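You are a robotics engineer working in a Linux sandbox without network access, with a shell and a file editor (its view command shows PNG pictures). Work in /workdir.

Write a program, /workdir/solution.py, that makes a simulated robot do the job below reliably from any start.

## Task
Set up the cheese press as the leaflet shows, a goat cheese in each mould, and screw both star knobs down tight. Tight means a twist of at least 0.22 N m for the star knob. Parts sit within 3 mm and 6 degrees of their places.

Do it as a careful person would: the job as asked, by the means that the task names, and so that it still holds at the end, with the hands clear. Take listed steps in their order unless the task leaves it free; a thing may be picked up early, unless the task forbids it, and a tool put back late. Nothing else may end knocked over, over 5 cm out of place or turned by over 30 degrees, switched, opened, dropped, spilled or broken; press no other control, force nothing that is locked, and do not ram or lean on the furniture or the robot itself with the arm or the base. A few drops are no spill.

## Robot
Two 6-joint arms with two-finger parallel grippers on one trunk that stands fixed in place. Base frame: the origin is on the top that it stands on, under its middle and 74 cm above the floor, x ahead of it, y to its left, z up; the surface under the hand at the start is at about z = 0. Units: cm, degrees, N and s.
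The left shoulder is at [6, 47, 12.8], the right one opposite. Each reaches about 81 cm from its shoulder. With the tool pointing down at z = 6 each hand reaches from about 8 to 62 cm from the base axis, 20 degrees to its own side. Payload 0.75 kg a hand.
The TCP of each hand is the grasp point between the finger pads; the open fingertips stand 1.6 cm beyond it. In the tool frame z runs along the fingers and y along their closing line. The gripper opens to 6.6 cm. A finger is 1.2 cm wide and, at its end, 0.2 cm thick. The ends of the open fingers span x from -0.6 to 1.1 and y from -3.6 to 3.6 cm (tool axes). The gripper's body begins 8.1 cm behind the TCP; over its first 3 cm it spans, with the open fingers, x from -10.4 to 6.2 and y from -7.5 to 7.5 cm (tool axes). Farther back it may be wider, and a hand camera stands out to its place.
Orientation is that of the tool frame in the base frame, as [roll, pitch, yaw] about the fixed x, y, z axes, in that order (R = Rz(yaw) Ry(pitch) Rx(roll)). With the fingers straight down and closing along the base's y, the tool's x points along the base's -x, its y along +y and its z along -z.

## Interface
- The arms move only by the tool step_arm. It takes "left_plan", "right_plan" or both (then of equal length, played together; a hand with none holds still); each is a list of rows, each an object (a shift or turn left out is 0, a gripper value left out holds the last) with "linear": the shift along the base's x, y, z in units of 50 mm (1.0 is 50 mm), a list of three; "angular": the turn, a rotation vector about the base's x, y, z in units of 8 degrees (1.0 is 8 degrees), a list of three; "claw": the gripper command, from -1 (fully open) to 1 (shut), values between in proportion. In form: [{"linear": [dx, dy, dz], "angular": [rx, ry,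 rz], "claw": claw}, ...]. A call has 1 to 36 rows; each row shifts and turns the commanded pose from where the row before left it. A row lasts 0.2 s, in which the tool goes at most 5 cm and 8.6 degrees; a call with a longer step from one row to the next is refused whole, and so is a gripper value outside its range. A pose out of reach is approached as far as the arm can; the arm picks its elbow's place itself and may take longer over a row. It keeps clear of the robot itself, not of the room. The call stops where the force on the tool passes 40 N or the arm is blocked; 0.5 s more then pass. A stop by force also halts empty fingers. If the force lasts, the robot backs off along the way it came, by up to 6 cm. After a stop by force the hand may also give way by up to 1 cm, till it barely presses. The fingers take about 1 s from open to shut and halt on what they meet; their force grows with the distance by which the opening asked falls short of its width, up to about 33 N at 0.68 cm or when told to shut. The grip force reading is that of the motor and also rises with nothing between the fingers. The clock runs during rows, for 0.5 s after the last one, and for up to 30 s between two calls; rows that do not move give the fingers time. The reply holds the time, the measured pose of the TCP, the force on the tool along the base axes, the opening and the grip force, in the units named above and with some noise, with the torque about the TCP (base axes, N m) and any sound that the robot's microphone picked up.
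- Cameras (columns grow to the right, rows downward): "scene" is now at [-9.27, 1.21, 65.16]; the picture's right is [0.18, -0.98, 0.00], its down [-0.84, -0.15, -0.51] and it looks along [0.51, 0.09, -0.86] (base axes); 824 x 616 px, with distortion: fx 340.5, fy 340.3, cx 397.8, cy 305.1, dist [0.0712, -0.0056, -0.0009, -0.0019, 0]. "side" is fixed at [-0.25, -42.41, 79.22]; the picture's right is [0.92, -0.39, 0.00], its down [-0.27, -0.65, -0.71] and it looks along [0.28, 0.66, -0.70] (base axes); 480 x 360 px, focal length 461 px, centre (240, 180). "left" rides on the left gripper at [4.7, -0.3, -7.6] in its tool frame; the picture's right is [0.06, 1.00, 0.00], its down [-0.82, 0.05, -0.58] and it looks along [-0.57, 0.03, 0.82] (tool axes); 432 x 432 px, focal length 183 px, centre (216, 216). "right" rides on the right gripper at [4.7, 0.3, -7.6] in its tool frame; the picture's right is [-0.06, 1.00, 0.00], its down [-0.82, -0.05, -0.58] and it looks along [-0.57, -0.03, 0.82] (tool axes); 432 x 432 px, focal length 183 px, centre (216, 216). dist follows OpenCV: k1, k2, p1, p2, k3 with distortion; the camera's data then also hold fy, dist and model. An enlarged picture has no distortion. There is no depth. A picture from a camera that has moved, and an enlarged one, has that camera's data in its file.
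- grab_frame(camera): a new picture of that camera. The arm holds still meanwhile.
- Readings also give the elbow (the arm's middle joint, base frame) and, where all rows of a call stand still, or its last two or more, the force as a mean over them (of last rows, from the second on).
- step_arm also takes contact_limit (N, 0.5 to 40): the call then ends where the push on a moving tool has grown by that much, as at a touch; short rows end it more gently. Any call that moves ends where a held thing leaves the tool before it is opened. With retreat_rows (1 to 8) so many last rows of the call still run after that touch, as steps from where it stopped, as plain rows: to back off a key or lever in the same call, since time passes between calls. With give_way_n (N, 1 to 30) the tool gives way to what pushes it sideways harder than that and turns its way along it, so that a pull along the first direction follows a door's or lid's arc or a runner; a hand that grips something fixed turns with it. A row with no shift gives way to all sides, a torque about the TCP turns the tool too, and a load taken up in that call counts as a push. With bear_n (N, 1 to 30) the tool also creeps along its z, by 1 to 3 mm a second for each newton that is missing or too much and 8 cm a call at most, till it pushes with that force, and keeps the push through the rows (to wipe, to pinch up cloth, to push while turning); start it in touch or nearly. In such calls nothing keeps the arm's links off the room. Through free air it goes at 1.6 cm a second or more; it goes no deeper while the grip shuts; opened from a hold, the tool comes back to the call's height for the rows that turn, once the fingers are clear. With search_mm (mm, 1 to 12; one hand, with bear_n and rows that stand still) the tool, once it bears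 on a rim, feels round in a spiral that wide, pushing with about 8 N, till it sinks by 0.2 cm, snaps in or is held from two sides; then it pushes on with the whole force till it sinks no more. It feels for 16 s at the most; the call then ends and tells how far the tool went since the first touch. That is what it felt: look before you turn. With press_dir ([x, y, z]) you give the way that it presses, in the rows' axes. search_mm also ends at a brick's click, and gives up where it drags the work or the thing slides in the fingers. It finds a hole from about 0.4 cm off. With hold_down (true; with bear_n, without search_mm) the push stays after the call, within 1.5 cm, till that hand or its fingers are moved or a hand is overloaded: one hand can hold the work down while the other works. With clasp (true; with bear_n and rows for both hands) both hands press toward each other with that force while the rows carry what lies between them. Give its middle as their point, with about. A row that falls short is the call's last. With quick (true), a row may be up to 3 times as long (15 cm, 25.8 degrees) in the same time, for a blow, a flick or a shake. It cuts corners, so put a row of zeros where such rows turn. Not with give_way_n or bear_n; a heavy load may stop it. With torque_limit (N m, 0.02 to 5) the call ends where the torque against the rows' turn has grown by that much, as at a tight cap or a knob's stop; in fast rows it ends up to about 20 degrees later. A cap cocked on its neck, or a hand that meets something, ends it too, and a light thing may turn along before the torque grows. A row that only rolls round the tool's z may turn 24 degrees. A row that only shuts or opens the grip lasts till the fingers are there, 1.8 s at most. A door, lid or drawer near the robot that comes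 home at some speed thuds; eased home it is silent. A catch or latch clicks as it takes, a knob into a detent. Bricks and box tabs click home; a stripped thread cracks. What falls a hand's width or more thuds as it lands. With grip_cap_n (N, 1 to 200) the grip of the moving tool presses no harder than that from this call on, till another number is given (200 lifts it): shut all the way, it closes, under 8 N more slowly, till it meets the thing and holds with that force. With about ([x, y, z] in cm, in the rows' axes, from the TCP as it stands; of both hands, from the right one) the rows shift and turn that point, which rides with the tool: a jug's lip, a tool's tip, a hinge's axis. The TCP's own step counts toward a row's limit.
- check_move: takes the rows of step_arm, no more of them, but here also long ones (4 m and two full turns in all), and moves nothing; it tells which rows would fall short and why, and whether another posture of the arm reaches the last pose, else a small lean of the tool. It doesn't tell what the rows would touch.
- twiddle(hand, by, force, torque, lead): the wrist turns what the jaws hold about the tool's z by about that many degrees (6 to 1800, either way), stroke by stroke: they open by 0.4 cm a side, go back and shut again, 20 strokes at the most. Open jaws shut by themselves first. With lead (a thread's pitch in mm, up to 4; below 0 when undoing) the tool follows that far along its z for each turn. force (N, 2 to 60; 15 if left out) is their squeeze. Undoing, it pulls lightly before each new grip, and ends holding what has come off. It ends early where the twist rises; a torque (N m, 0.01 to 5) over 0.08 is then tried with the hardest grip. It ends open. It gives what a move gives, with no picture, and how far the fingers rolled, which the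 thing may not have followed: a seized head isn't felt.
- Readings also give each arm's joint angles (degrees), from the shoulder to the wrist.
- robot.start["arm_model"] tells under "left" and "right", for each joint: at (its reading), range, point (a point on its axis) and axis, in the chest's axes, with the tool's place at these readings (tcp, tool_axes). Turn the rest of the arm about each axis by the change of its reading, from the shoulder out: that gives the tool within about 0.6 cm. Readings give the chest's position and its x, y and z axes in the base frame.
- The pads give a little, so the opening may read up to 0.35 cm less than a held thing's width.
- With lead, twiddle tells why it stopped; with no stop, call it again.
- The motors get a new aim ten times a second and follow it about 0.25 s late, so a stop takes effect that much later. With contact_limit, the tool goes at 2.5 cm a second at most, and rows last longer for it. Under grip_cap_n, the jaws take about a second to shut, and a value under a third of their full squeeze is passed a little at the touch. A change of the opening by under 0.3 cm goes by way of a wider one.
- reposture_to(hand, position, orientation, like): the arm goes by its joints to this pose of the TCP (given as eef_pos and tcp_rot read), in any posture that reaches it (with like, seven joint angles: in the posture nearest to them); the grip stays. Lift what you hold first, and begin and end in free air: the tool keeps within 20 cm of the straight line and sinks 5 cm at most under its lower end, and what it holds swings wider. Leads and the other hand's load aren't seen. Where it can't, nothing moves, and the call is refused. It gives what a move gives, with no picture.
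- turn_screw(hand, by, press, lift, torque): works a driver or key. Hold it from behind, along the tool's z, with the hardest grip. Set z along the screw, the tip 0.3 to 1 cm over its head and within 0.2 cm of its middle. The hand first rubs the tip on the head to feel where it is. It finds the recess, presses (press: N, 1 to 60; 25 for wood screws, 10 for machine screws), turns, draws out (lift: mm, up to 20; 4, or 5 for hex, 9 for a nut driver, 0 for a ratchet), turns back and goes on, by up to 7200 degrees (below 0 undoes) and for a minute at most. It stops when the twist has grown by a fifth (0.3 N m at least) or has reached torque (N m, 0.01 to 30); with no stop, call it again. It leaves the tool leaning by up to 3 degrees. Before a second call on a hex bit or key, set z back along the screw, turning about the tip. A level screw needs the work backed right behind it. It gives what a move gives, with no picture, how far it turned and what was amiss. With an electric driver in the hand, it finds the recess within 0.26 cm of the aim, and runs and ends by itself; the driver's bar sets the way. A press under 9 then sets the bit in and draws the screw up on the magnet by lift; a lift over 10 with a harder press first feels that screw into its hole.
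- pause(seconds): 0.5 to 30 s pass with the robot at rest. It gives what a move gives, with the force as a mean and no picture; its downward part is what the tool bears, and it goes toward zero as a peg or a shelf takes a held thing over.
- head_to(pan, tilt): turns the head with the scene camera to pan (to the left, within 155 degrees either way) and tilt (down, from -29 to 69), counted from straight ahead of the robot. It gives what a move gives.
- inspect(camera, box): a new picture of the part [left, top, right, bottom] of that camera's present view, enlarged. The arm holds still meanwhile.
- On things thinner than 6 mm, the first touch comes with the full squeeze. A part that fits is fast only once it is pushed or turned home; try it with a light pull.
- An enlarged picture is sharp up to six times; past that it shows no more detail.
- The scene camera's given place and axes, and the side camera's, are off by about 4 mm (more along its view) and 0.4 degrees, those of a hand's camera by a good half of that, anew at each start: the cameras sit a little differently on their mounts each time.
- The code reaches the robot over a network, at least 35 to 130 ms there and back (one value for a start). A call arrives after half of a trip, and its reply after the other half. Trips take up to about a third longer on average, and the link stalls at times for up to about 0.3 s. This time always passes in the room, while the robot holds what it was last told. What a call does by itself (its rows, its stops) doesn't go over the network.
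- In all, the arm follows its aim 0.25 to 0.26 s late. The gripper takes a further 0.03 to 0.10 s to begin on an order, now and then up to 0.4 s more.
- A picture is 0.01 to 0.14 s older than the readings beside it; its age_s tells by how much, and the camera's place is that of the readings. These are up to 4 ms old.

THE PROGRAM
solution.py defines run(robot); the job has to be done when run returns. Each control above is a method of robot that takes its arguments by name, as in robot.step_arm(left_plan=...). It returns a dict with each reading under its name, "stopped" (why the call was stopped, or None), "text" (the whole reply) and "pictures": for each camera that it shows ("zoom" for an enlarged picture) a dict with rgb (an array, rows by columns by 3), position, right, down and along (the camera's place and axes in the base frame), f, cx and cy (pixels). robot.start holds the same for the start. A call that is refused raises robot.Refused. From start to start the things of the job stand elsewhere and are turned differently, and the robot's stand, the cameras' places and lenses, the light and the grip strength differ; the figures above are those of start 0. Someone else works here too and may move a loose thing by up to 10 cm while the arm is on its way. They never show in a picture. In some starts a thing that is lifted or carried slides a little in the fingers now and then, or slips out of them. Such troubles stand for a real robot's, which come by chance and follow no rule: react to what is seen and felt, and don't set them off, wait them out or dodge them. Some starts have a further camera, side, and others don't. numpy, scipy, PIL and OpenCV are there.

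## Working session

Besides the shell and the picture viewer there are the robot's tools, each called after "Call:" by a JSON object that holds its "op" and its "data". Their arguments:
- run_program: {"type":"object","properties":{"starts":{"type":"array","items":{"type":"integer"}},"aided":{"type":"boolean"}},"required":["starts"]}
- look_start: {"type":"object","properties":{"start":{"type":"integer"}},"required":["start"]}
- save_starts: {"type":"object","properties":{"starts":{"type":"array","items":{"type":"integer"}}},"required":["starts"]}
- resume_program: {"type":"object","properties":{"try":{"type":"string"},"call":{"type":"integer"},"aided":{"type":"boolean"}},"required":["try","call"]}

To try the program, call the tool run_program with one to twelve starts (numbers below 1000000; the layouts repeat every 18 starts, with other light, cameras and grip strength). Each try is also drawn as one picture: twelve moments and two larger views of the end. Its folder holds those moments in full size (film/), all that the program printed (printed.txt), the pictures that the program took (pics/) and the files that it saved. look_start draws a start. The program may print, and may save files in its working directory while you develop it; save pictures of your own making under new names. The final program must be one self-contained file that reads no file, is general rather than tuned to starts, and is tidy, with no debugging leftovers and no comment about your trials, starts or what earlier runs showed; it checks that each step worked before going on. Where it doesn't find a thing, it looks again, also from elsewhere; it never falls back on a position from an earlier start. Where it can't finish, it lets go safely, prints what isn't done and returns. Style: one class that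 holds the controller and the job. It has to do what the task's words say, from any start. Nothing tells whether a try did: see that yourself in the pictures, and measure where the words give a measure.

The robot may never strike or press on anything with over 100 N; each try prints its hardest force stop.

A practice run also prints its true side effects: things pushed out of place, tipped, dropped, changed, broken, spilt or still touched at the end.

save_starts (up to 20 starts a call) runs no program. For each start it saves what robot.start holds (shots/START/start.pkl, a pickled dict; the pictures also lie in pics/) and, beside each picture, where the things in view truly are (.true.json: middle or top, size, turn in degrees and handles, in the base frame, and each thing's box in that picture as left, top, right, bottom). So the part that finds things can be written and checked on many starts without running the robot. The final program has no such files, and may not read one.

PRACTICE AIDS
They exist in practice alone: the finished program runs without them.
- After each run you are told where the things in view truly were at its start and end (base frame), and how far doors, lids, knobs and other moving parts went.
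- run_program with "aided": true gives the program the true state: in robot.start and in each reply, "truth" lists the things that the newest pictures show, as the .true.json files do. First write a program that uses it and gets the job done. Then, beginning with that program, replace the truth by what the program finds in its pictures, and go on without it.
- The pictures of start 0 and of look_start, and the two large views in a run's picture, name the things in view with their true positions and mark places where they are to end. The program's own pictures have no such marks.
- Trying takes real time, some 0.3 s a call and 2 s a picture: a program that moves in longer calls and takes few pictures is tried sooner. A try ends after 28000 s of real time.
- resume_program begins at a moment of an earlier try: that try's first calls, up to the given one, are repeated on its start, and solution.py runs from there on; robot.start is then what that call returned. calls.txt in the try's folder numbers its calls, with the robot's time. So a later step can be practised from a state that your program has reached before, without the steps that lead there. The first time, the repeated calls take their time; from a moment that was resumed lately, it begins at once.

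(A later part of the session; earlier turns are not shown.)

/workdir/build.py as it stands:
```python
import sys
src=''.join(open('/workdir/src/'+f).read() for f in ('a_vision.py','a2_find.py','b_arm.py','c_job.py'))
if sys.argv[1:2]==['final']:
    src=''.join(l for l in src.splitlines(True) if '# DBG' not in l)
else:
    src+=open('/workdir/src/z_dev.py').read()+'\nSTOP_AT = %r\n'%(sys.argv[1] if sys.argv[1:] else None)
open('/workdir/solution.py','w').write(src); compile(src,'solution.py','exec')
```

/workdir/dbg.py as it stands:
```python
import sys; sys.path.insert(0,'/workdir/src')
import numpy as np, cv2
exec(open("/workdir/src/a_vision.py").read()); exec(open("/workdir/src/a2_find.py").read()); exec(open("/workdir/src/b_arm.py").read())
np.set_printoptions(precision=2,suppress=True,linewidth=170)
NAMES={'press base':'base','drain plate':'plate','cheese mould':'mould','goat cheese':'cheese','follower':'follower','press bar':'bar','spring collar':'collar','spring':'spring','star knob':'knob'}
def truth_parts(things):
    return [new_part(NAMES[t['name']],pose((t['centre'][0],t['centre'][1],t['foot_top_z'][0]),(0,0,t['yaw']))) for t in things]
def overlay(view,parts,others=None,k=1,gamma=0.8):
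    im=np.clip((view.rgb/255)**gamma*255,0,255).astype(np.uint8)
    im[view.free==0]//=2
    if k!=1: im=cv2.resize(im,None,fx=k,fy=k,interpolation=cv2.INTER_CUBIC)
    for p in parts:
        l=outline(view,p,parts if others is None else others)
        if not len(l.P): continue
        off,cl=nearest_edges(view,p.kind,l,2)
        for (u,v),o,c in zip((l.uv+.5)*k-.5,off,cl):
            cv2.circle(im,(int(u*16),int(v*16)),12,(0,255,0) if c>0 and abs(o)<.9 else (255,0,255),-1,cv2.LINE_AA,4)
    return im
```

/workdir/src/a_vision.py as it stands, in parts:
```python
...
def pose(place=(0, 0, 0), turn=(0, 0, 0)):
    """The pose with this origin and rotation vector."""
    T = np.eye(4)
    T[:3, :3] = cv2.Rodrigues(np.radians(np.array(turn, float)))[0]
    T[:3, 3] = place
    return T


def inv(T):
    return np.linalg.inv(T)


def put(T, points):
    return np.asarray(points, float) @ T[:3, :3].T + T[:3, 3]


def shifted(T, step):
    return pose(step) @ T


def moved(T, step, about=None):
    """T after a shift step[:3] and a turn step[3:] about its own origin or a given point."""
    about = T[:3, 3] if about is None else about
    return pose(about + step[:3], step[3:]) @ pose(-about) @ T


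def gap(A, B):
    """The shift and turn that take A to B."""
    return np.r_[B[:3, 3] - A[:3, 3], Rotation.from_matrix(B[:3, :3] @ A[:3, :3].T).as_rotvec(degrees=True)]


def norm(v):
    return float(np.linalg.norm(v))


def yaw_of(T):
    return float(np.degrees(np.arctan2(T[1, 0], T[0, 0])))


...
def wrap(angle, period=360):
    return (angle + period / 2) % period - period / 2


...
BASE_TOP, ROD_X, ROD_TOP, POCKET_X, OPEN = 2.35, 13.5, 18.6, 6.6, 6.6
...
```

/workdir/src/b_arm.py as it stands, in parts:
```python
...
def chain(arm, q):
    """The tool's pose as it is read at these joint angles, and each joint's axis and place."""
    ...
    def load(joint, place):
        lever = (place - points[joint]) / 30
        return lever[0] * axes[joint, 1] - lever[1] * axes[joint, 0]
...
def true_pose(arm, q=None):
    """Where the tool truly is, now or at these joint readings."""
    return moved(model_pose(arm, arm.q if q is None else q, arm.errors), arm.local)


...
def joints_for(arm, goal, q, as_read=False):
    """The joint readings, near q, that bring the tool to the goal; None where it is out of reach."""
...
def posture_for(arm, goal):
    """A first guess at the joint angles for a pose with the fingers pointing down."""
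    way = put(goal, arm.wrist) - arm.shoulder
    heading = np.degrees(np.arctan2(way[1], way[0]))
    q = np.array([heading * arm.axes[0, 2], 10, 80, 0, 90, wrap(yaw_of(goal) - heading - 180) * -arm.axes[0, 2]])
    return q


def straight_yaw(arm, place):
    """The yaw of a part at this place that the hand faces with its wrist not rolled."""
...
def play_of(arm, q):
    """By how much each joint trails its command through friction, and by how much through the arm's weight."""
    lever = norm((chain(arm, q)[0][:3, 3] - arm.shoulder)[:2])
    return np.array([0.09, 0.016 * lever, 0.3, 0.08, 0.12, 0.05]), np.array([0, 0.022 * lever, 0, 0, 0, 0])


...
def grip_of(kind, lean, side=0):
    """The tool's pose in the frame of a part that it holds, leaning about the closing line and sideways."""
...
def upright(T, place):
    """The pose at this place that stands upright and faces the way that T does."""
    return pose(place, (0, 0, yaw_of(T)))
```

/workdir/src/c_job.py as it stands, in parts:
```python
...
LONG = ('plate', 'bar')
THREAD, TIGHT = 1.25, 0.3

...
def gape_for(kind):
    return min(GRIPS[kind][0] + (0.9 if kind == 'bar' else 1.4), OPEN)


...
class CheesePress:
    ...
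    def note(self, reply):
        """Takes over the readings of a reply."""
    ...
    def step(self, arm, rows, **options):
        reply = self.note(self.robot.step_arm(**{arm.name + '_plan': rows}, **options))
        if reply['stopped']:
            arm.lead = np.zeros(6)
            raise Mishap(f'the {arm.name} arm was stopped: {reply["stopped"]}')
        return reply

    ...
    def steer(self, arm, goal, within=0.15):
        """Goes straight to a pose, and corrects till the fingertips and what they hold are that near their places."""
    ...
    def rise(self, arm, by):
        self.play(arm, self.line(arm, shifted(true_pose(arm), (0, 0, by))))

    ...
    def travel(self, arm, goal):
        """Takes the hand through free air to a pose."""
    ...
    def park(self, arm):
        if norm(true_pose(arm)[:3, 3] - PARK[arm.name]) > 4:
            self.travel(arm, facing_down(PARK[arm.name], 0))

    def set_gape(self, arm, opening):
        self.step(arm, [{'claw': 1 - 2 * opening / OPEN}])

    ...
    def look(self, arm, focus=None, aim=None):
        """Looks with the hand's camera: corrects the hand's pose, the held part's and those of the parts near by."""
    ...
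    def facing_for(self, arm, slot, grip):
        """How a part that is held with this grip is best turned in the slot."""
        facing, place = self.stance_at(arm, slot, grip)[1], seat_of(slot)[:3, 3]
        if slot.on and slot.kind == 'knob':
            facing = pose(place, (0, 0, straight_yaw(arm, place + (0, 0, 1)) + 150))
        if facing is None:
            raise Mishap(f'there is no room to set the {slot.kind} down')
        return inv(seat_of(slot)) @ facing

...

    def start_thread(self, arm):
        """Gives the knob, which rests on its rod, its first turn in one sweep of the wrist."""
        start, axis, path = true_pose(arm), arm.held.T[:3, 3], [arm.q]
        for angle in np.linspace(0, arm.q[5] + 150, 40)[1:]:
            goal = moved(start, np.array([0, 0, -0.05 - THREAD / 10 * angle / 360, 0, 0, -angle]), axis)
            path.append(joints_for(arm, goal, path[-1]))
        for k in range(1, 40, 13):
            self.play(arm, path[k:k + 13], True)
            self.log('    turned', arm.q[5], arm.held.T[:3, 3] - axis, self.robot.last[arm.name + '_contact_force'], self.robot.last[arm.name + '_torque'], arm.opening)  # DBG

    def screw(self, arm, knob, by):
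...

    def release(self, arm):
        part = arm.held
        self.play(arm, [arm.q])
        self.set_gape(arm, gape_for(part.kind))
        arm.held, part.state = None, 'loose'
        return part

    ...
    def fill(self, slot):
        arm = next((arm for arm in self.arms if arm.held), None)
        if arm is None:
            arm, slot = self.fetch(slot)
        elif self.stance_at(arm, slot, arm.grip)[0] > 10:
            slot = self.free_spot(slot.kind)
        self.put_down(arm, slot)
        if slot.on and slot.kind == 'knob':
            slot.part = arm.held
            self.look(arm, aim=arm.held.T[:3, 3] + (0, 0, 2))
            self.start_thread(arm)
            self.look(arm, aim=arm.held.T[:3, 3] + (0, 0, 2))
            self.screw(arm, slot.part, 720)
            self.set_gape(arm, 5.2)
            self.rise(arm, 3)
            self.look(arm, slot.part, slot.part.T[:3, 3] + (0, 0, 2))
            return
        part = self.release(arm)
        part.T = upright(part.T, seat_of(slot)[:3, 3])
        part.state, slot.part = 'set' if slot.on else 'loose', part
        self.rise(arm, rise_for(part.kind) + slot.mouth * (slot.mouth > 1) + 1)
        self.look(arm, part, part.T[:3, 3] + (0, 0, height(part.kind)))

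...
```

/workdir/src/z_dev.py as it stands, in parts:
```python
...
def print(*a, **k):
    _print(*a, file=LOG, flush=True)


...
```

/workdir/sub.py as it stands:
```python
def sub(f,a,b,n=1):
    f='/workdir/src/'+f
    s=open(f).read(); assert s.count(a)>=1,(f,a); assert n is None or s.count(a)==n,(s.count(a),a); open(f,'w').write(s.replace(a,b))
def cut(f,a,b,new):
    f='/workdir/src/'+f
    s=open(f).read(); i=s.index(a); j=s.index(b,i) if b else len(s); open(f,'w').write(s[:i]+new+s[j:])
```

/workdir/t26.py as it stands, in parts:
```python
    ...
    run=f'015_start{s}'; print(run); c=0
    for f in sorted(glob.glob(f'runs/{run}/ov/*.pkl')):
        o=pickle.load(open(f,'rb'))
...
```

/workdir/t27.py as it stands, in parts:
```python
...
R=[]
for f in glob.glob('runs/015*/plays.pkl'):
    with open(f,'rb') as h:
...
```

```bash
cd /workdir && cat sub.py && python3 - <<'E'
from sub import *
cut('c_job.py','    def start_thread(self, arm):','    def release(self, arm):','''    def roll(self, arm, end, pace=23, **options):
        """Rolls the wrist alone to the end of its clockwise (1) or anticlockwise (-1) sweep; tells whether it got there."""
        axis = chain(arm, arm.q + arm.lead + play_of(arm, arm.q)[1])[1][5]
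        by = -np.sign(axis[2]) * end * SWEEP - arm.q[5]
        n = int(abs(by) / pace) + 1
        rows = [{'angular': (axis * by / n / 8).tolist()}] * n
        before = true_pose(arm)  # DBG
        reply = self.note(self.robot.step_arm(**{arm.name + '_plan': rows}, **options))
        self.log('    roll', arm.name, 'by %.0f to %.1f' % (by, arm.q[5]), (true_pose(arm) - before)[:3, 3], true_pose(arm)[:3, 2], reply[arm.name + '_contact_force'], reply[arm.name + '_torque'], arm.opening)  # DBG
        return not reply['stopped']

    def knob_grip(self, arm, knob):
        """The hand's pose on the knob that is nearest to its present one."""
        facing = yaw_of(true_pose(arm) @ inv(grip_of('knob', 0)))
        return pose(knob.T[:3, 3], (0, 0, facing + wrap(yaw_of(knob.T) - facing, 60))) @ grip_of('knob', 0)

    def turn(self, arm, knob, pace):
        """Turns the knob that the hand grips by one sweep of the wrist, lets go and looks; tells whether it turned freely."""
        start = yaw_of(true_pose(arm))
        free = self.roll(arm, 1, pace, torque_limit=TIGHT)
        knob.T = upright(pose(turn=(0, 0, yaw_of(true_pose(arm)) - start)) @ knob.T, knob.T[:3, 3])
        if arm.held:
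            knob.T = upright(arm.held.T, knob.T[:3, 3])
            self.look(arm, aim=knob.T[:3, 3] + (0, 0, 2))
        self.set_gape(arm, gape_for('knob'))
        arm.held, knob.state = None, 'set'
        self.roll(arm, -0.8)
        self.look(arm, knob, knob.T[:3, 3] + (0, 0, 2))
        self.log('    knob', arm.name, knob.T[:3, 3], round(yaw_of(knob.T)), put(inv(true_pose(arm)), knob.T[:3, 3]), round(knob.score, 2))  # DBG
        return free

    def stroke(self, arm, knob):
        self.steer(arm, self.knob_grip(arm, knob), 0.1)
        reply = self.step(arm, [{'claw': 1}] + [{}] * 2, grip_cap_n=33)
        self.log('    grip', arm.opening, reply[arm.name + '_contact_force'], reply[arm.name + '_torque'])  # DBG
        return self.turn(arm, knob, 23)

    def tighten(self):
        pairs = list(zip(self.arms, [slot.part for slot in self.slots[:-3:-1]]))
        for arm, knob in pairs:
            self.checkpoint('tighten')  # DBG
            knob.T = pose(knob.T[:3, 3], (0, 0, yaw_of(knob.T) + 60 * round(wrap(straight_yaw(arm, knob.T[:3, 3]) - yaw_of(knob.T)) / 60)))
            self.travel(arm, shifted(knob.T @ grip_of('knob', 0), (0, 0, 3)))
            self.set_gape(arm, gape_for('knob'))
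            self.roll(arm, -0.8)
            self.look(arm, knob, knob.T[:3, 3] + (0, 0, 2))
            self.steer(arm, shifted(self.knob_grip(arm, knob), (0, 0, 2)), 0.1)
        stops = 0
        for _ in range(16):
            self.checkpoint('tighten')  # DBG
            stops += not any([self.stroke(arm, knob) for arm, knob in pairs])
            if stops > 1:
                break
        for arm in self.arms:
            self.set_gape(arm, OPEN)
            self.rise(arm, 4)
            self.park(arm)

''')
sub('c_job.py','''            self.start_thread(arm)
            self.look(arm, aim=arm.held.T[:3, 3] + (0, 0, 2))
            self.screw(arm, slot.part, 720)
            self.set_gape(arm, 5.2)
            self.rise(arm, 3)
            self.look(arm, slot.part, slot.part.T[:3, 3] + (0, 0, 2))
''','''            self.turn(arm, slot.part, 12)
            self.stroke(arm, slot.part)
            self.rise(arm, 3)
''')
sub('c_job.py',"straight_yaw(arm, place + (0, 0, 1)) + 150))","straight_yaw(arm, place + (0, 0, 1)) + SWEEP))")
sub('c_job.py',"THREAD, TIGHT = 1.25, 0.3","SWEEP, TIGHT = 165, 0.3")
E
python3 build.py; python3 - <<'E'
import pickle,sys
sys.path.insert(0,'/workdir')
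import numpy as np
d=pickle.load(open('/workdir/runs/015_start5/ck/0959.pkl','rb'))
exec(open('/workdir/dbg.py').read())
for a in d[3]['arms']:
    print(a.name,a.axes,a.limits)
    p=np.array([21.2,-11.7 if a.name=='right' else 15.3,19.6])
    y=straight_yaw(a,p)
    for dy in (0,165,-165):
        g=pose(p,(0,0,y+dy))@grip_of('knob',0)
        print(y,dy,posture_for(a,g),joints_for(a,g,posture_for(a,g)))
E
```

```text
def sub(f,a,b,n=1):
    f='/workdir/src/'+f
    s=open(f).read(); assert s.count(a)>=1,(f,a); assert n is None or s.count(a)==n,(s.count(a),a); open(f,'w').write(s.replace(a,b))
def cut(f,a,b,new):
    f='/workdir/src/'+f
    s=open(f).read(); i=s.index(a); j=s.index(b,i) if b else len(s); open(f,'w').write(s[:i]+new+s[j:])
left [[ 0.    0.   -1.  ]
 [ 0.15  0.99  0.  ]
 [ 0.15  0.99  0.  ]
 [-0.98  0.15 -0.12]
 [ 0.15  0.99  0.  ]
 [ 0.01 -0.    1.  ]] [[-175.  175.]
 [-104.   70.]
 [   2.  178.]
 [-175.  175.]
 [-105.  126.]
 [-175.  175.]]
-64.41017584122052 0 [64.4  10.   80.    0.   90.   -0.01] [63.86 -2.7  93.85  3.96 86.83  0.01]
-64.41017584122052 165 [ 64.39  10.    80.     0.    90.   164.98] [ 63.86  -2.74  93.9    3.97  86.73 165.  ]
-64.41017584122052 -165 [  64.4    10.     80.      0.     90.   -165.01] [  63.86   -2.74   93.9     3.95   86.73 -164.99]
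right [[ 0.    0.    1.  ]
 [-0.89  0.45  0.  ]
 [-0.89  0.45  0.  ]
 [ 0.42  0.83  0.36]
 [-0.89  0.45  0.  ]
 [-0.01 -0.02 -1.  ]] [[-175.  175.]
 [-104.   70.]
 [   2.  178.]
 [-175.  175.]
 [-105.  126.]
 [-175.  175.]]
63.180756546785375 0 [66.71 10.   80.    0.   90.    3.53] [65.87  4.83 85.17  0.65 92.13  0.  ]
63.180756546785375 165 [  66.73   10.     80.      0.     90.   -161.46] [  65.87    4.78   85.24    0.63   92.03 -164.99]
63.180756546785375 -165 [ 66.72  10.    80.     0.    90.   168.54] [ 65.86   4.78  85.23   0.65  92.03 165.  ]
```

Call:
{"op": "resume_program", "data": {"try": "015_start5", "call": 959, "aided": true}}

```text
start 5: the program ran to its end; ended at 1305 s after 281 calls; force stops 0; side effects: none; picture: runs/017_start5/film.png
truly, at the start (base frame, cm): press base middle [19.4, 1.6, 9.4], turned -83.0 degrees; drain plate middle [33.5, -1.3, 1.5], turned -88.0 degrees; cheese mould middle [17.0, 25.5, 2.8], turned -123.0 degrees; goat cheese middle [20.5, 36.0, 3.1], turned -90.0 degrees; follower middle [22.0, 46.2, 2.0], turned -89.0 degrees; cheese mould middle [28.4, 27.0, 2.8], turned -77.0 degrees; goat cheese middle [28.5, 36.0, 3.1], turned -90.0 degrees; follower middle [29.7, 45.6, 2.0], turned -88.0 degrees; cheese mould middle [35.8, 22.5, 2.8], turned -88.0 degrees; goat cheese middle [36.5, 36.0, 3.1], turned -90.0 degrees; follower middle [46.9, 42.8, 2.0], turned -88.0 degrees; press bar middle [46.0, -2.2, 0.8], turned -89.0 degrees; spring collar middle [34.1, -20.5, 0.4], turned -120.0 degrees; spring collar middle [40.8, 3.3, 0.4], turned -90.0 degrees; spring middle [39.5, 12.7, 1.8], turned -98.0 degrees; spring collar middle [40.6, -3.5, 0.4], turned -94.0 degrees
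truly, at the end (base frame, cm): press base middle [20.2, 2.3, 9.4], turned -86.0 degrees; drain plate middle [20.2, 2.3, 3.8], turned -86.0 degrees; cheese mould middle [20.7, -4.1, 5.5], turned -168.0 degrees; goat cheese middle [19.7, 8.8, 5.0], turned -176.0 degrees; follower middle [20.2, 2.4, 8.9], turned -150.0 degrees; cheese mould middle [20.2, 2.3, 5.5], turned -99.0 degrees; goat cheese middle [20.3, 2.4, 5.0], turned -120.0 degrees; follower middle [19.7, 8.9, 8.9], turned -133.0 degrees; cheese mould middle [19.7, 8.9, 5.5], turned -168.0 degrees; goat cheese middle [20.8, -4.1, 5.0], turned -149.0 degrees; follower middle [20.7, -4.1, 8.9], turned -117.0 degrees; press bar middle [20.2, 2.2, 11.7], turned -86.0 degrees; spring collar middle [21.1, -11.3, 12.9], turned -65.0 degrees; spring collar middle [19.3, 15.7, 17.3], turned -125.0 degrees; spring middle [19.3, 15.9, 15.1], turned -142.0 degrees; spring collar middle [21.1, -11.3, 17.3], turned -67.0 degrees
```

```bash
cd /workdir; grep -v "via \|in hand\|steer\|lower" runs/017_start5/log.txt | cut -c1-230 | head -120
```

```text
 960  948 ======== checkpoint knob
 960  948 fetch knob [31.65  0.49] right cost 1.0 yaw 60 [ 0.  0. -1.] 
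 965  960    look right [-0.01 -0.11 -0.06 -0.13 -0.52 -0.18] [0.56] bas:0.92 pla:0.38 boa:1.00 kno:0.42 *kno:0.97 [ 0.06  0.21 -0.47]
 970  963    look right [-0.04  0.03  0.1  -0.26 -0.77  0.05] [0.68] bas:0.92 pla:0.20 boa:0.95 kno:0.46 *kno:0.82 [-0.    0.04  0.46]
 979  972   gripped knob 3.59 19.3 [-0.04  0.04 -0.08]
 982  973    look right [-0.14  0.1  -0.18 -0.06 -0.92 -0.24] [0.5, 0.51] bas:0.74 pla:0.61 boa:0.31 kno:0.55
 984  979    look right [0.13 0.02 0.41 0.08 1.78 0.59] [0.76] bas:0.94 pla:0.98 bar:0.58 mou:1.00 fol:0.33 col:0.75 col:1.00
 988  982    look right [-0.02 -0.03 -0.11 -0.01  0.   -0.07] [0.72] bas:0.89 pla:0.87 bar:0.33 mou:1.00 mou:1.00 fol:0.36 col:0.55 col:0.95
 999  991   BLOCKED knob 0 left 0.37
1001  991    look right [ 0.03  0.02  0.03 -0.02 -0.01 -0.05] [0.8] bas:0.97 pla:0.90 bar:0.56 mou:1.00 mou:1.00 fol:0.13 spr:0.76 col:0.96
1002  998     roll right by 328 to 164.3 [ 0.11 -0.16 -0.17] [-0.01 -0.   -1.  ] [2.2, 4.1, 11.5] [-0.03, 0.19, 0.09] 3.59
1004  998    look right [-0.02  0.17 -0.04  0.21  0.03  2.08] [0.75] bas:0.88 bar:0.31 mou:1.00 fol:0.33 spr:0.89 col:0.96
1006 1002     roll right by -297 to -130.6 [ 0.05  0.15 -0.75] [ 0.   -0.06 -1.  ] [4.7, 8.9, 2.3] [-0.21, 0.03, 0.02] 5.19
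1008 1002    look right [-0.01 -0.07 -0.08  0.02  0.03 -0.14] [0.82] bas:0.88 pla:0.97 bar:0.71 mou:1.00 mou:1.00 fol:0.41 spr:0.95 *kno:0.85 col:0.57 col:1.00 [-0.03  0.03  0.57]
1008 1002     knob right [ 21.25 -11.6   18.38] -100 [-0.   -0.21  1.36] 0.85
1013 1007     grip 3.55 [0.6, -0.4, 2.2] [0.05, 0.07, 0.02]
1014 1011     roll right by 300 to 163.8 [ 0.15  0.03 -0.22] [-0.04 -0.02 -1.  ] [4.1, 4.8, 6.4] [-0.03, 0.6, 0.05] 3.55
1016 1016     roll right by -296 to -130.1 [-0.13  0.23 -0.46] [-0.01 -0.07 -1.  ] [4.7, 10.9, 1.8] [-0.2, -0.03, 0.02] 5.15
1018 1016    look right [-0.19  0.03  0.1  -0.18  0.02 -0.29] [0.85] bas:1.00 pla:0.91 bar:0.76 mou:1.00 mou:1.00 fol:0.42 spr:0.88 *kno:0.89 col:0.58 col:1.00 [ 0.06  0.07 -0.42]
1018 1016     knob right [ 21.31 -11.53  18.39] -40 [0.16 0.14 1.87] 0.89
1020 1018 ======== checkpoint knob
1020 1018 fetch knob [45.61 24.64] left cost 0.2 yaw -63 [ 0.  0. -1.] 
1026 1035    look left [0.3  0.37 0.06 0.01 0.09 0.01] [1.0] *kno:1.00 [-0.   -0.   -0.04]
1031 1038    look left [-0.02  0.    0.01  0.05  0.07 -0.19] [0.93] *kno:0.87 [-0.01 -0.    0.4 ]
1042 1048   gripped knob 3.59 17.9 [-0.    0.03  0.04]
1045 1049    look left [ 0.  0.  0. -0.  0.  0.] [0.0, 0.0] 
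1045 1049 MISHAP the left camera does not show the parts as expected
1053 1058 survey {} bas(19.6,1.8):0.72 pla(19.7,1.9):0.64 bar(19.6,1.8):0.72 boa(27.1,36.6):0.77 mou(19.7,1.9):0.79 mou(20.6,-4.5):0.77 mou(18.8,8.5):0.86 che(20.6,-4.6):0.00 che(19.6,2.0):0.00 che(18.8,8.4):0.00 fol(19.6,1.9):0.3
1054 1060 ======== checkpoint knob
1056 1066    look left [-1.09  0.06  0.02  0.56 -0.48  1.43] [0.78] bas:0.86 pla:0.71 bar:0.55 mou:0.86 col:0.91 col:0.78
1060 1068    look left [ 0.    0.03 -0.06 -0.11  0.27  0.24] [0.83] bas:0.76 pla:1.00 bar:0.58 boa:0.97 mou:1.00 col:0.98 col:0.62
1066 1074   entered knob 0 left 0.16
1068 1074    look left [-0.01  0.01 -0.   -0.02 -0.09  0.19] [0.86] bas:0.75 pla:1.00 bar:0.53 boa:0.91 mou:1.00 spr:0.60 col:0.96
1069 1080     roll left by -326 to -164.1 [-0.04 -0.04 -0.15] [ 0. -0. -1.] [-0.8, -3.7, 11.5] [0.46, -0.13, 0.01] 3.59
1071 1080    look left [ 0.02  0.02  0.05 -0.35 -0.02 -0.07] [0.62] bas:0.77 pla:0.57 bar:0.22 boa:0.89 mou:1.00 fol:0.40 spr:0.59 col:0.70
1073 1085     roll left by 296 to 130.7 [ 0.1  -0.11 -0.65] [-0.03  0.01 -1.  ] [4.1, -8.4, 2.8] [0.2, 0.04, -0.01] 5.15
1075 1085    look left [ 0.02 -0.04  0.02  0.33  0.35  0.16] [0.72] bas:0.73 pla:0.92 bar:0.38 boa:0.87 mou:0.92 spr:0.95 *kno:0.78 col:0.96 col:0.81 [-0.09 -0.    0.79]
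1075 1085     knob left [17.99 15.26 18.35] 130 [0.06 0.05 1.37] 0.78
1080 1090     grip 3.55 [0.0, 2.4, 1.7] [-0.23, -0.07, 0.02]
1081 1093     roll left by -301 to -163.3 [ 0.01 -0.03 -0.19] [ 0.02  0.04 -1.  ] [0.3, -5.8, 7.2] [0.67, -0.33, 0.0] 3.55
1083 1097     roll left by 296 to 130.2 [ 0.03  0.03 -0.34] [-0.04  0.05 -1.  ] [4.0, -9.4, 2.9] [0.16, 0.13, 0.0] 5.15
1085 1097    look left [ 0.   -0.04  0.07  0.15  0.05  0.04] [0.83] bas:0.78 bar:0.34 boa:1.00 mou:1.00 spr:0.85 *kno:0.77 col:0.90 col:0.92 [ 0.   -0.04 -0.41]
1085 1097     knob left [17.99 15.22 18.35] -172 [-0.05 -0.04  1.92] 0.77
1087 1100 ======== checkpoint tighten
1090 1107     roll left by 118 to 131.8 [ 0.12 -0.    0.06] [-0.05  0.06 -1.  ] [-1.9, 5.7, -3.0] [-0.03, -0.09, -0.01] 5.15
1092 1107    look left [ 0.05 -0.08  0.11  0.01  0.16 -0.06] [0.84] bas:0.90 pla:1.00 bar:0.44 boa:1.00 mou:1.00 *kno:0.86 col:0.95 [ 0.02 -0.06 -0.48]
1095 1111 ======== checkpoint tighten
1098 1118     roll right by -116 to -132.1 [-0.05 -0.01 -0.16] [-0.04 -0.04 -1.  ] [-4.0, -8.2, -4.0] [0.13, -0.11, 0.0] 5.15
1100 1118    look right [-0.02  0.01  0.03 -0.06  0.03  0.01] [0.81] bas:1.00 pla:0.84 bar:0.67 mou:1.00 mou:1.00 mou:1.00 fol:0.42 spr:1.00 *kno:0.86 col:0.44 col:1.00 [-0.04 -0.01  0.09]
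1103 1122 ======== checkpoint tighten
1106 1125     grip 3.55 [3.4, -6.7, 0.1] [0.24, 0.09, 0.0]
1107 1128     roll left by -300 to -163.2 [-0.06  0.19 -0.05] [ 0.02  0.03 -1.  ] [0.2, -5.1, 3.6] [0.42, -0.23, 0.03] 3.55
1109 1132     roll left by 296 to 129.8 [ 0.05 -0.14 -0.13] [-0.02  0.03 -1.  ] [3.3, -9.6, 2.6] [0.19, -0.01, -0.05] 5.15
1111 1132    look left [ 0.08 -0.16  0.05 -0.01 -0.03  0.48] [0.82] bas:0.91 pla:0.92 bar:0.44 boa:1.00 mou:0.94 fol:0.50 spr:0.90 *kno:0.80 col:0.90 col:0.86 [-0.04 -0.04  1.04]
1111 1132     knob left [17.96 15.12 18.46] 10 [-0.09  0.08  2.34] 0.8
1113 1135     grip 3.55 [-1.7, 0.9, 0.5] [-0.07, -0.28, 0.01]
1114 1138     roll right by 301 to 163.4 [-0.05  0.07 -0.19] [-0.03 -0.01 -1.  ] [2.8, 8.6, 9.3] [-0.2, 0.39, 0.03] 3.51
1116 1144     roll right by -296 to -130.0 [ 0.5  -0.19 -0.62] [-0.02 -0.06 -1.  ] [4.9, 8.8, 2.0] [-0.24, -0.01, 0.04] 5.23
1118 1144    look right [ 0.35 -0.22 -0.03  0.16  0.04  0.56] [0.74] bas:0.94 pla:0.89 bar:0.71 mou:1.00 mou:1.00 fol:0.50 spr:0.90 *kno:0.85 col:0.76 col:0.96 [ 0.03 -0.    8.41]
1118 1144     knob right [ 21.31 -11.54  18.29] 148 [-0.38 -0.31  1.65] 0.85
1119 1146 ======== checkpoint tighten
1121 1148     grip 3.55 [5.4, -8.9, 2.6] [0.36, 0.43, -0.05]
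1122 1151     roll left by -302 to -163.3 [-0.05  0.05 -0.04] [ 0.03  0.03 -1.  ] [3.3, -8.0, 3.5] [0.49, -0.28, 0.03] 3.59
1124 1156     roll left by 296 to 130.3 [-0.02 -0.04 -0.04] [-0.01  0.03 -1.  ] [3.3, -9.5, 3.3] [0.23, 0.01, -0.02] 5.15
1126 1156    look left [ 0.16 -0.12  0.03  0.04  0.11  0.05] [0.79] bas:0.80 pla:0.92 bar:0.43 boa:1.00 mou:0.91 spr:1.00 *kno:0.69 col:0.94 col:0.86 [0.01 0.01 0.7 ]
1126 1156     knob left [17.97 15.13 18.36] 69 [-0.05  0.03  2.73] 0.69
1130 1160     grip 3.55 [-3.4, -5.3, 0.4] [0.3, -0.06, 0.0]
1131 1164     roll right by 308 to 163.3 [ 0.06 -0.03 -0.1 ] [-0.04 -0.01 -1.  ] [1.8, 4.7, 8.0] [-0.19, 0.51, 0.03] 3.55
1133 1169     roll right by -295 to -129.8 [ 0.18  0.09 -0.5 ] [-0.02 -0.06 -1.  ] [4.5, 9.5, 2.1] [-0.14, 0.18, -0.02] 5.26
1135 1169    look right [ 0.09 -0.05  0.04 -0.23  0.04 -0.36] [0.82] bas:1.00 pla:0.92 bar:0.72 mou:1.00 mou:1.00 fol:0.58 spr:0.88 *kno:0.87 col:0.62 col:0.94 [0.02 0.03 3.55]
1135 1169     knob right [ 21.33 -11.52  18.23] -155 [-0.09 -0.14  2.03] 0.87
1136 1170 ======== checkpoint tighten
1139 1173     grip 3.55 [3.9, -10.4, 3.1] [0.36, 0.43, -0.04]
1140 1177     roll left by -301 to -163.4 [ 0.17  0.27 -0.05] [ 0.02  0.03 -1.  ] [3.2, -7.3, 2.3] [0.47, -0.27, 0.03] 3.55
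1142 1181     roll left by 296 to 130.6 [-0.18 -0.04 -0.06] [-0.02  0.03 -1.  ] [3.1, -8.3, 3.2] [0.17, 0.03, -0.04] 5.15
1144 1181    look left [-0.13 -0.31 -0.03  0.13 -0.06  0.23] [0.82] bas:0.87 pla:0.92 bar:0.54 boa:0.99 mou:0.91 spr:0.86 *kno:0.84 col:0.92 col:0.82 [-0.02 -0.03  0.08]
1144 1181     knob left [17.95 15.1  18.27] 129 [-0.21 -0.12  2.5 ] 0.84
1148 1185     grip 3.55 [-4.0, -4.2, 0.0] [0.31, -0.12, -0.03]
1149 1189     roll right by 304 to 163.6 [ 0.26 -0.18 -0.08] [-0.04 -0.   -1.  ] [0.0, 0.6, 8.4] [-0.06, 0.4, 0.05] 3.55
1151 1194     roll right by -296 to -130.2 [ 0.36  0.14 -0.48] [-0.01 -0.05 -1.  ] [4.1, 9.2, 1.9] [-0.11, 0.03, 0.0] 5.23
1153 1194    look right [ 0.03 -0.18  0.01 -0.03  0.    0.51] [0.77] bas:1.00 pla:0.93 bar:0.77 mou:1.00 mou:0.95 fol:0.67 spr:0.85 *kno:0.86 col:0.55 col:0.92 [0.04 0.02 6.99]
1153 1194     knob right [ 21.37 -11.5   18.18] -93 [-0.21 -0.19  2.12] 0.86
1154 1195 ======== checkpoint tighten
1159 1200     grip 3.55 [0.0, 1.6, 1.0] [0.06, -0.07, 0.0]
1160 1203     roll left by -300 to -162.8 [ 0.04 -0.02 -0.1 ] [ 0.03  0.03 -1.  ] [1.9, -4.0, 6.0] [0.6, -0.27, 0.03] 3.55
1162 1208     roll left by 295 to 130.0 [-0.04 -0.17 -0.21] [-0.02  0.04 -1.  ] [4.2, -10.1, 3.2] [0.1, 0.07, 0.0] 5.15
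1164 1208    look left [-0.21  0.09  0.06 -0.09 -0.15  0.11] [0.84] bas:0.89 pla:0.92 bar:0.52 boa:1.00 mou:0.94 spr:0.86 *kno:0.84 col:0.87 col:0.91 [ 0.   -0.02  0.67]
1164 1208     knob left [17.95 15.07 18.2 ] -169 [-0.17 -0.02  2.32] 0.84
1169 1213     grip 3.55 [-1.6, -3.6, 0.2] [0.11, -0.14, 0.01]
1170 1216     roll right by 307 to 163.8 [ 0.39  0.08 -0.22] [-0.04 -0.02 -1.  ] [4.5, 4.6, 2.2] [0.03, 0.54, 0.05] 3.55
1172 1220     roll right by -296 to -130.6 [ 0.13  0.08 -0.17] [-0.01 -0.06 -1.  ] [3.2, 8.6, 2.8] [-0.15, -0.01, 0.03] 5.15
1174 1220    look right [-0.47 -0.    0.01 -0.07 -0.03 -0.6 ] [0.84] bas:1.00 pla:0.92 bar:0.75 mou:0.97 mou:1.00 fol:0.50 spr:0.86 *kno:0.89 col:0.62 col:0.94 [-0.02  0.01 -0.9 ]
1174 1220     knob right [ 21.35 -11.49  18.08] -41 [0.12 0.29 2.2 ] 0.89
1175 1222 ======== checkpoint tighten
1181 1228     grip 3.55 [3.4, -6.2, 0.5] [0.14, 0.3, -0.02]
1182 1231     roll left by -301 to -162.7 [ 0.29  0.23 -0.01] [ 0.02  0.04 -1.  ] [3.6, -6.3, 2.3] [0.52, -0.31, 0.14] 3.55
1184 1235     roll left by 296 to 130.6 [-0.15 -0.05 -0.03] [-0.01  0.03 -1.  ] [3.6, -8.7, 2.7] [0.12, 0.12, 0.0] 5.15
1186 1235    look left [-0.21 -0.25  0.05  0.16  0.17 -0.51] [0.82] bas:0.90 pla:0.83 bar:0.50 boa:1.00 mou:0.94 spr:0.75 *kno:0.78 col:0.86 col:0.86 [0.03 0.02 0.95]
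1186 1235     knob left [17.98 15.09 18.17] -108 [-0.31 -0.1   2.68] 0.78
1190 1240     grip 3.55 [-3.0, -1.6, -0.3] [-0.13, -0.32, -0.09]
     <1191 step_arm: stopped in row 11 (right hand): the torque grew by the amount asked; the commanded pose is now the measured one>
1191 1245     roll right by 299 to 71.0 [-0.15  0.01  0.03] [-0.03 -0.04 -1.  ] [-1.3, -1.6, -1.0] [-0.21, -0.04, -0.32] 3.55
1193 1249     roll right by -201 to -131.5 [ 0.05 -0.11 -0.03] [-0.06 -0.11 -0.99] [-1.2, -2.8, 0.8] [-0.14, 0.16, -0.04] 5.15
1195 1249    look right [ 0.17 -0.18  0.03  0.03  0.01  0.94] [0.83] bas:1.00 pla:0.87 bar:0.75 mou:0.97 mou:1.00 fol:0.83 spr:0.88 *kno:0.87 col:0.50 col:0.90 [-0.01 -0.01  3.35]
1195 1249     knob right [ 21.34 -11.5   18.04] 117 [ 0.31 -0.33  2.61] 0.87
1196 1250 ======== checkpoint tighten
1199 1254     grip 3.55 [4.6, -10.1, 3.9] [0.37, 0.4, -0.05]
     <1200 step_arm: stopped in row 3 (left hand): the torque grew by the amount asked; the commanded pose is now the measured one>
1200 1255     roll left by -303 to 98.7 [0.14 0.1  0.01] [-0.01 -0.01 -1.  ] [0.9, 2.0, 0.2] [-0.28, 0.02, -0.37] 3.55
1202 1257     roll left by 31 to 132.3 [-0.09  0.04  0.01] [-0. -0. -1.] [-2.3, 5.3, -3.5] [-0.2, -0.02, 0.02] 5.26
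1204 1257    look left [-0.28 -0.03  0.08  0.   -0.5   0.51] [0.79] bas:0.65 pla:0.92 bar:0.39 boa:0.98 mou:0.94 fol:0.33 spr:0.89 *kno:0.75 col:0.88 col:0.72 [-0.04  0.05  0.68]
1204 1257     knob left [17.94 15.14 18.14] -146 [-0.04 -0.05  2.68] 0.75
1208 1262     grip 3.55 [-0.8, -0.6, 3.5] [-0.16, -0.09, -0.02]
     <1209 step_arm: stopped in row 2 (right hand): the torque grew by the amount asked; the commanded pose is now the measured one>
1209 1263     roll right by 276 to -101.8 [-0.01 -0.02 -0.01] [ 0.01 -0.   -1.  ] [-0.6, 1.7, 1.1] [-0.54, 0.01, -0.31] 3.55
1211 1265     roll right by -27 to -132.3 [-0.01 -0.05 -0.  ] [-0.01  0.01 -1.  ] [-2.3, -4.2, -1.2] [-0.08, -0.07, -0.01] 5.15
1213 1265    look right [ 0.06 -0.12  0.02  0.1  -0.04  0.35] [0.81] bas:0.99 pla:0.92 bar:0.64 mou:0.97 mou:0.92 mou:0.25 fol:0.50 spr:0.95 *kno:0.88 col:0.50 col:0.96 [-0.04 -0.03  0.67]
1213 1265     knob right [ 21.3  -11.53  18.01] 109 [-0.01 -0.09  2.56] 0.88
1214 1266 ======== checkpoint tighten
1218 1271     grip 3.55 [2.0, -8.2, 3.1] [0.28, -0.16, 0.02]
```

View /workdir/runs/017_start5/film.png

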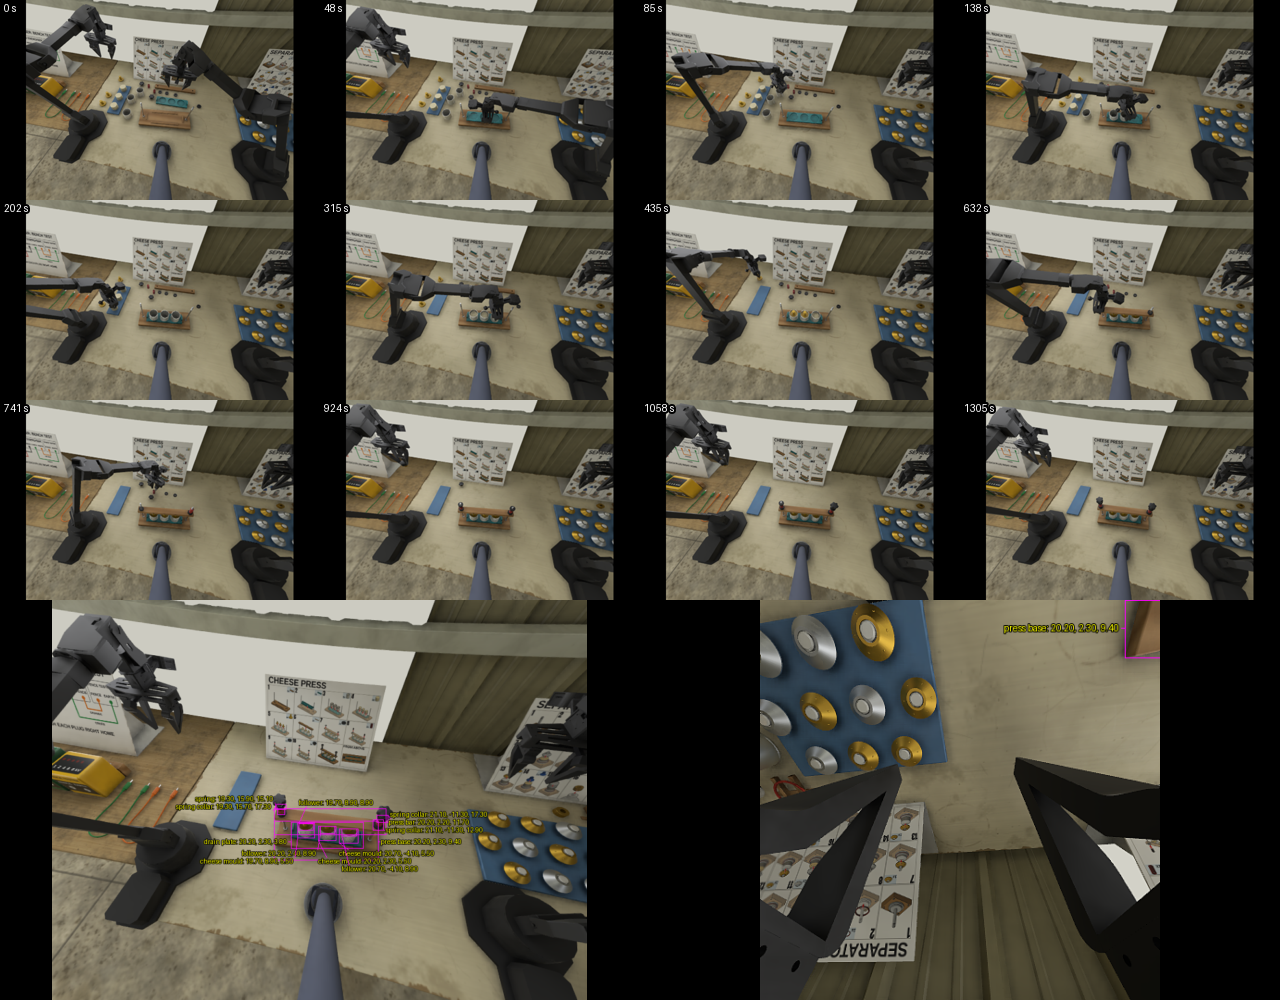

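```bash
cd /workdir && grep -v "via \|in hand\|steer\|lower" runs/017_start5/log.txt | cut -c1-200 | tail -n +121
python3 - <<'E'
import pickle,glob
import numpy as np
np.set_printoptions(precision=2,suppress=True,linewidth=200)
exec(open('/workdir/dbg.py').read())
from types import SimpleNamespace as R
for n in (988,1001,1004,1008,1018,1100,1118,1135,1153):
    d=pickle.load(open('/workdir/runs/017_start5/ov/%04d_0.pkl'%n,'rb'))
    a=R(**d['arms'][1])
    T=chain(a,a.q)[0]
    print(n,a.q,a.lead,T[:3,3],T[:3,2],true_pose(a)[:3,2], chain(a,a.q)[1][5])
print(a.errors)
E
```

```text
     <1219 step_arm: stopped in row 2 (left hand): the torque grew by the amount asked; the commanded pose is now the measured one>
1219 1272     roll left by -323 to 150.1 [0.06 0.03 0.  ] [-0.01 -0.01 -1.  ] [1.8, -0.6, 3.3] [-0.06, 0.1, -0.47] 3.55
1221 1274     roll left by -21 to 132.2 [-0.11 -0.01 -0.02] [-0.02 -0.01 -1.  ] [-1.3, 2.0, -0.2] [-0.03, -0.1, 0.04] 5.15
1223 1274    look left [-0.06 -0.   -0.06 -0.17 -0.12 -0.16] [0.76] bas:0.61 pla:0.92 bar:0.41 boa:0.94 mou:0.97 fol:0.58 spr:1.00 *kno:0.82 col:0.90 col:0.43 [-0.01 -0.02  0.43]
1223 1274     knob left [17.93 15.12 18.14] -153 [-0.01 -0.13  2.54] 0.82
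1228 1280     grip 3.55 [5.3, 11.6, 2.9] [-0.33, 0.27, 0.01]
     <1229 step_arm: stopped in row 2 (right hand): the torque grew by the amount asked; the commanded pose is now the measured one>
1229 1281     roll right by 268 to -95.7 [-0.03 -0.02  0.  ] [ 0.    0.01 -1.  ] [-1.0, -1.0, 0.8] [-0.64, 0.09, -0.39] 3.55
1231 1283     roll right by -34 to -132.5 [-0.11 -0.03 -0.  ] [-0.02  0.01 -1.  ] [-3.2, -5.6, -2.9] [0.09, -0.15, 0.01] 5.26
1233 1283    look right [ 0.01 -0.05 -0.02  0.07  0.04  0.14] [0.84] bas:0.97 pla:0.90 bar:0.69 mou:1.00 mou:1.00 mou:0.33 fol:0.75 spr:0.95 *kno:0.86 col:0.62 col:0.96 [-0.   -0.01  0.42]
1233 1283     knob right [ 21.3  -11.54  18.  ] 102 [ 0.08 -0.09  2.57] 0.86
END 1240 1304.8
988 [  65.89    4.     83.02    0.84   94.05 -163.4 ] [-0.09  0.6  -0.3  -0.04  0.12  0.05] [ 21.11 -12.55  23.9 ] [-0.02 -0.01 -1.  ] [ 0.01  0.01 -1.  ] [-0.02 -0.01 -1.  ]
1001 [  65.85    4.23   88.31    0.77   88.66 -163.22] [-0.09  0.6   0.24  0.08  0.12  0.05] [ 21.19 -12.49  20.98] [-0.02 -0.01 -1.  ] [ 0.01  0.01 -1.  ] [-0.02 -0.01 -1.  ]
1004 [ 64.99   4.77  87.94   1.96  89.57 164.33] [-0.09  0.6   0.24  0.08  0.12  0.05] [ 21.29 -12.64  20.83] [-0.05 -0.02 -1.  ] [-0.01 -0.   -1.  ] [-0.05 -0.02 -1.  ]
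1008 [  66.1     6.84   87.32   -0.35   90.95 -130.64] [-0.09  0.6   0.24  0.08  0.12  0.05] [ 21.36 -12.65  19.8 ] [-0.03 -0.08 -1.  ] [ 0.   -0.06 -1.  ] [-0.03 -0.08 -1.  ]
1018 [  66.01    8.05   84.98    0.2    92.89 -130.09] [ 0.09  0.46 -0.3  -0.08  0.12  0.05] [ 21.39 -12.26  20.21] [-0.05 -0.09 -0.99] [-0.01 -0.07 -1.  ] [-0.05 -0.09 -0.99]
1100 [  64.71    7.19   80.61    2.55   97.07 -132.12] [ 0.09 -0.44 -0.25 -0.08 -0.12 -0.05] [ 21.42 -12.32  23.08] [-0.08 -0.06 -1.  ] [-0.04 -0.04 -1.  ] [-0.08 -0.06 -1.  ]
1118 [  65.28    7.73   85.97    0.66   91.68 -130.01] [ 0.09  0.56  0.16 -0.08 -0.1   0.05] [ 21.69 -12.39  19.9 ] [-0.05 -0.08 -1.  ] [-0.02 -0.06 -1.  ] [-0.05 -0.08 -1.  ]
1135 [  66.02    7.92   85.21    0.49   92.48 -129.77] [-0.09  0.61 -0.3   0.08  0.12 -0.05] [ 21.31 -12.18  20.17] [-0.05 -0.09 -1.  ] [-0.02 -0.06 -1.  ] [-0.05 -0.09 -1.  ]
1153 [  65.88    7.75   85.35    0.59   91.72 -130.18] [ 0.09  0.61 -0.3  -0.05  0.02  0.05] [ 21.44 -12.03  20.19] [-0.04 -0.07 -1.  ] [-0.01 -0.05 -1.  ] [-0.04 -0.07 -1.  ]
[ 0.79 -0.1   0.15 -1.37 -1.94  2.36 -0.11 -0.35 -0.11 -0.38  0.09 -0.04 -0.22  0.37]
```

```bash
cd /workdir && cat > t30.py <<'E'
import pickle,glob,sys
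import numpy as np
np.set_printoptions(precision=3,suppress=True,linewidth=200)
exec(open('/workdir/dbg.py').read())
from types import SimpleNamespace as R
from scipy.optimize import least_squares
data=[]
for s in (0,1,3,5,7,10,12):
    run='/workdir/runs/015_start%d'%s
    d=pickle.load(open(sorted(glob.glob(run+'/ov/*.pkl'))[0],'rb'))
    arms={a['name']:R(**a) for a in d['arms']}
    f=open(run+'/plays.pkl','rb')
    while True:
        try: p=pickle.load(f)
        except EOFError: break
        n,name,q0,lead0,q,lead,rows,touching,q1,(half,sag),held,force=p
        if touching: continue
        a=arms[name]
        old=lambda q: np.array([0,0.022*norm((chain(a,q)[0][:3,3]-a.shoulder)[:2]),0,0,0,0])
        A=chain(a,q0+lead0+old(q0))[0]; B=chain(a,q+lead+old(q))[0]
        data.append((a,q0,lead0,q,lead,q1,gap(A,B),held,s))
big=[d for d in data if norm(d[6][:3])>4 or norm(d[6][3:])>15]
print(len(data),len(big))
def loads(a,q):
    T,axes,points=chain(a,q)
    def load(j,p):
        l=(p-points[j])/30
        return l[0]*axes[j,1]-l[1]*axes[j,0]
    blk=put(T,(-6,0,-11))
    return np.array([load(1,points[2]),load(1,points[4]),load(1,T[:3,3]),load(2,points[4]),load(2,T[:3,3]),load(4,T[:3,3]),load(3,T[:3,3]),load(4,blk),load(3,blk)])
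def sagf(a,q,x):
    l=loads(a,q)
    return -np.array([0,x[0]*l[0]+x[1]*l[1]+x[2]*(l[2]-l[1]),x[3]*l[3]+x[4]*(l[4]-l[3]),x[6]*l[6]+x[8]*l[8],x[5]*l[5]+x[7]*l[7],0])
def res(x,D):
    out=[]
    for a,q0,lead0,q,lead,q1,g,held,s in D:
        C=moved(chain(a,q0+lead0+sagf(a,q0,x))[0],g)
        qq=q1+lead+sagf(a,q1,x)
        T,axes,points=chain(a,qq)
        J=np.c_[np.radians(np.cross(axes,T[:3,3]-points)),axes].T
        out.append(np.linalg.solve(J,gap(T,C)))
    return np.array(out)
print('old',np.median(np.abs([d[5]-d[3] for d in big]),0),np.percentile(np.abs([d[5]-d[3] for d in big]),90,0))
x0=np.zeros(9)
r0=res(x0,big); Js=np.stack([(res(x0+0.3*e,big)-r0)/0.3 for e in np.eye(9)],-1)
for use in ([0,1,3],[0,1,3,5,6],[0,1,2,3,4,5,6],list(range(9))):
    o=least_squares(lambda y:(r0+Js[...,use]@y).ravel(),np.zeros(len(use)),loss='cauchy',f_scale=0.15)
    r=o.fun.reshape(-1,6)
    print(use,o.x,np.median(np.abs(r),0),np.percentile(np.abs(r),90,0))
pickle.dump((data,),open('/tmp/plays.pkl','wb'))
E
python3 t30.py
```

```text
2743 487
old [0.2  0.66 0.72 0.28 0.5  0.32] [1.15 1.89 2.93 1.49 2.49 1.26]
[0, 1, 3] [0.52 0.53 0.48] [0.13 0.23 0.38 0.14 0.23 0.21] [0.44 0.6  1.04 0.39 0.62 0.55]
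[0, 1, 3, 5, 6] [0.42 0.59 0.44 1.19 1.38] [0.13 0.23 0.37 0.14 0.22 0.21] [0.42 0.59 1.04 0.38 0.61 0.57]
[0, 1, 2, 3, 4, 5, 6] [ 0.41  0.57  0.97  0.48 -1.22  1.53  1.61] [0.13 0.23 0.37 0.14 0.22 0.21] [0.42 0.62 1.01 0.38 0.61 0.56]
[0, 1, 2, 3, 4, 5, 6, 7, 8] [ 0.44  0.54  0.98  0.52 -1.2   1.59  1.76 -0.29 -0.57] [0.12 0.22 0.37 0.15 0.22 0.21] [0.42 0.61 1.01 0.4  0.62 0.55]
```

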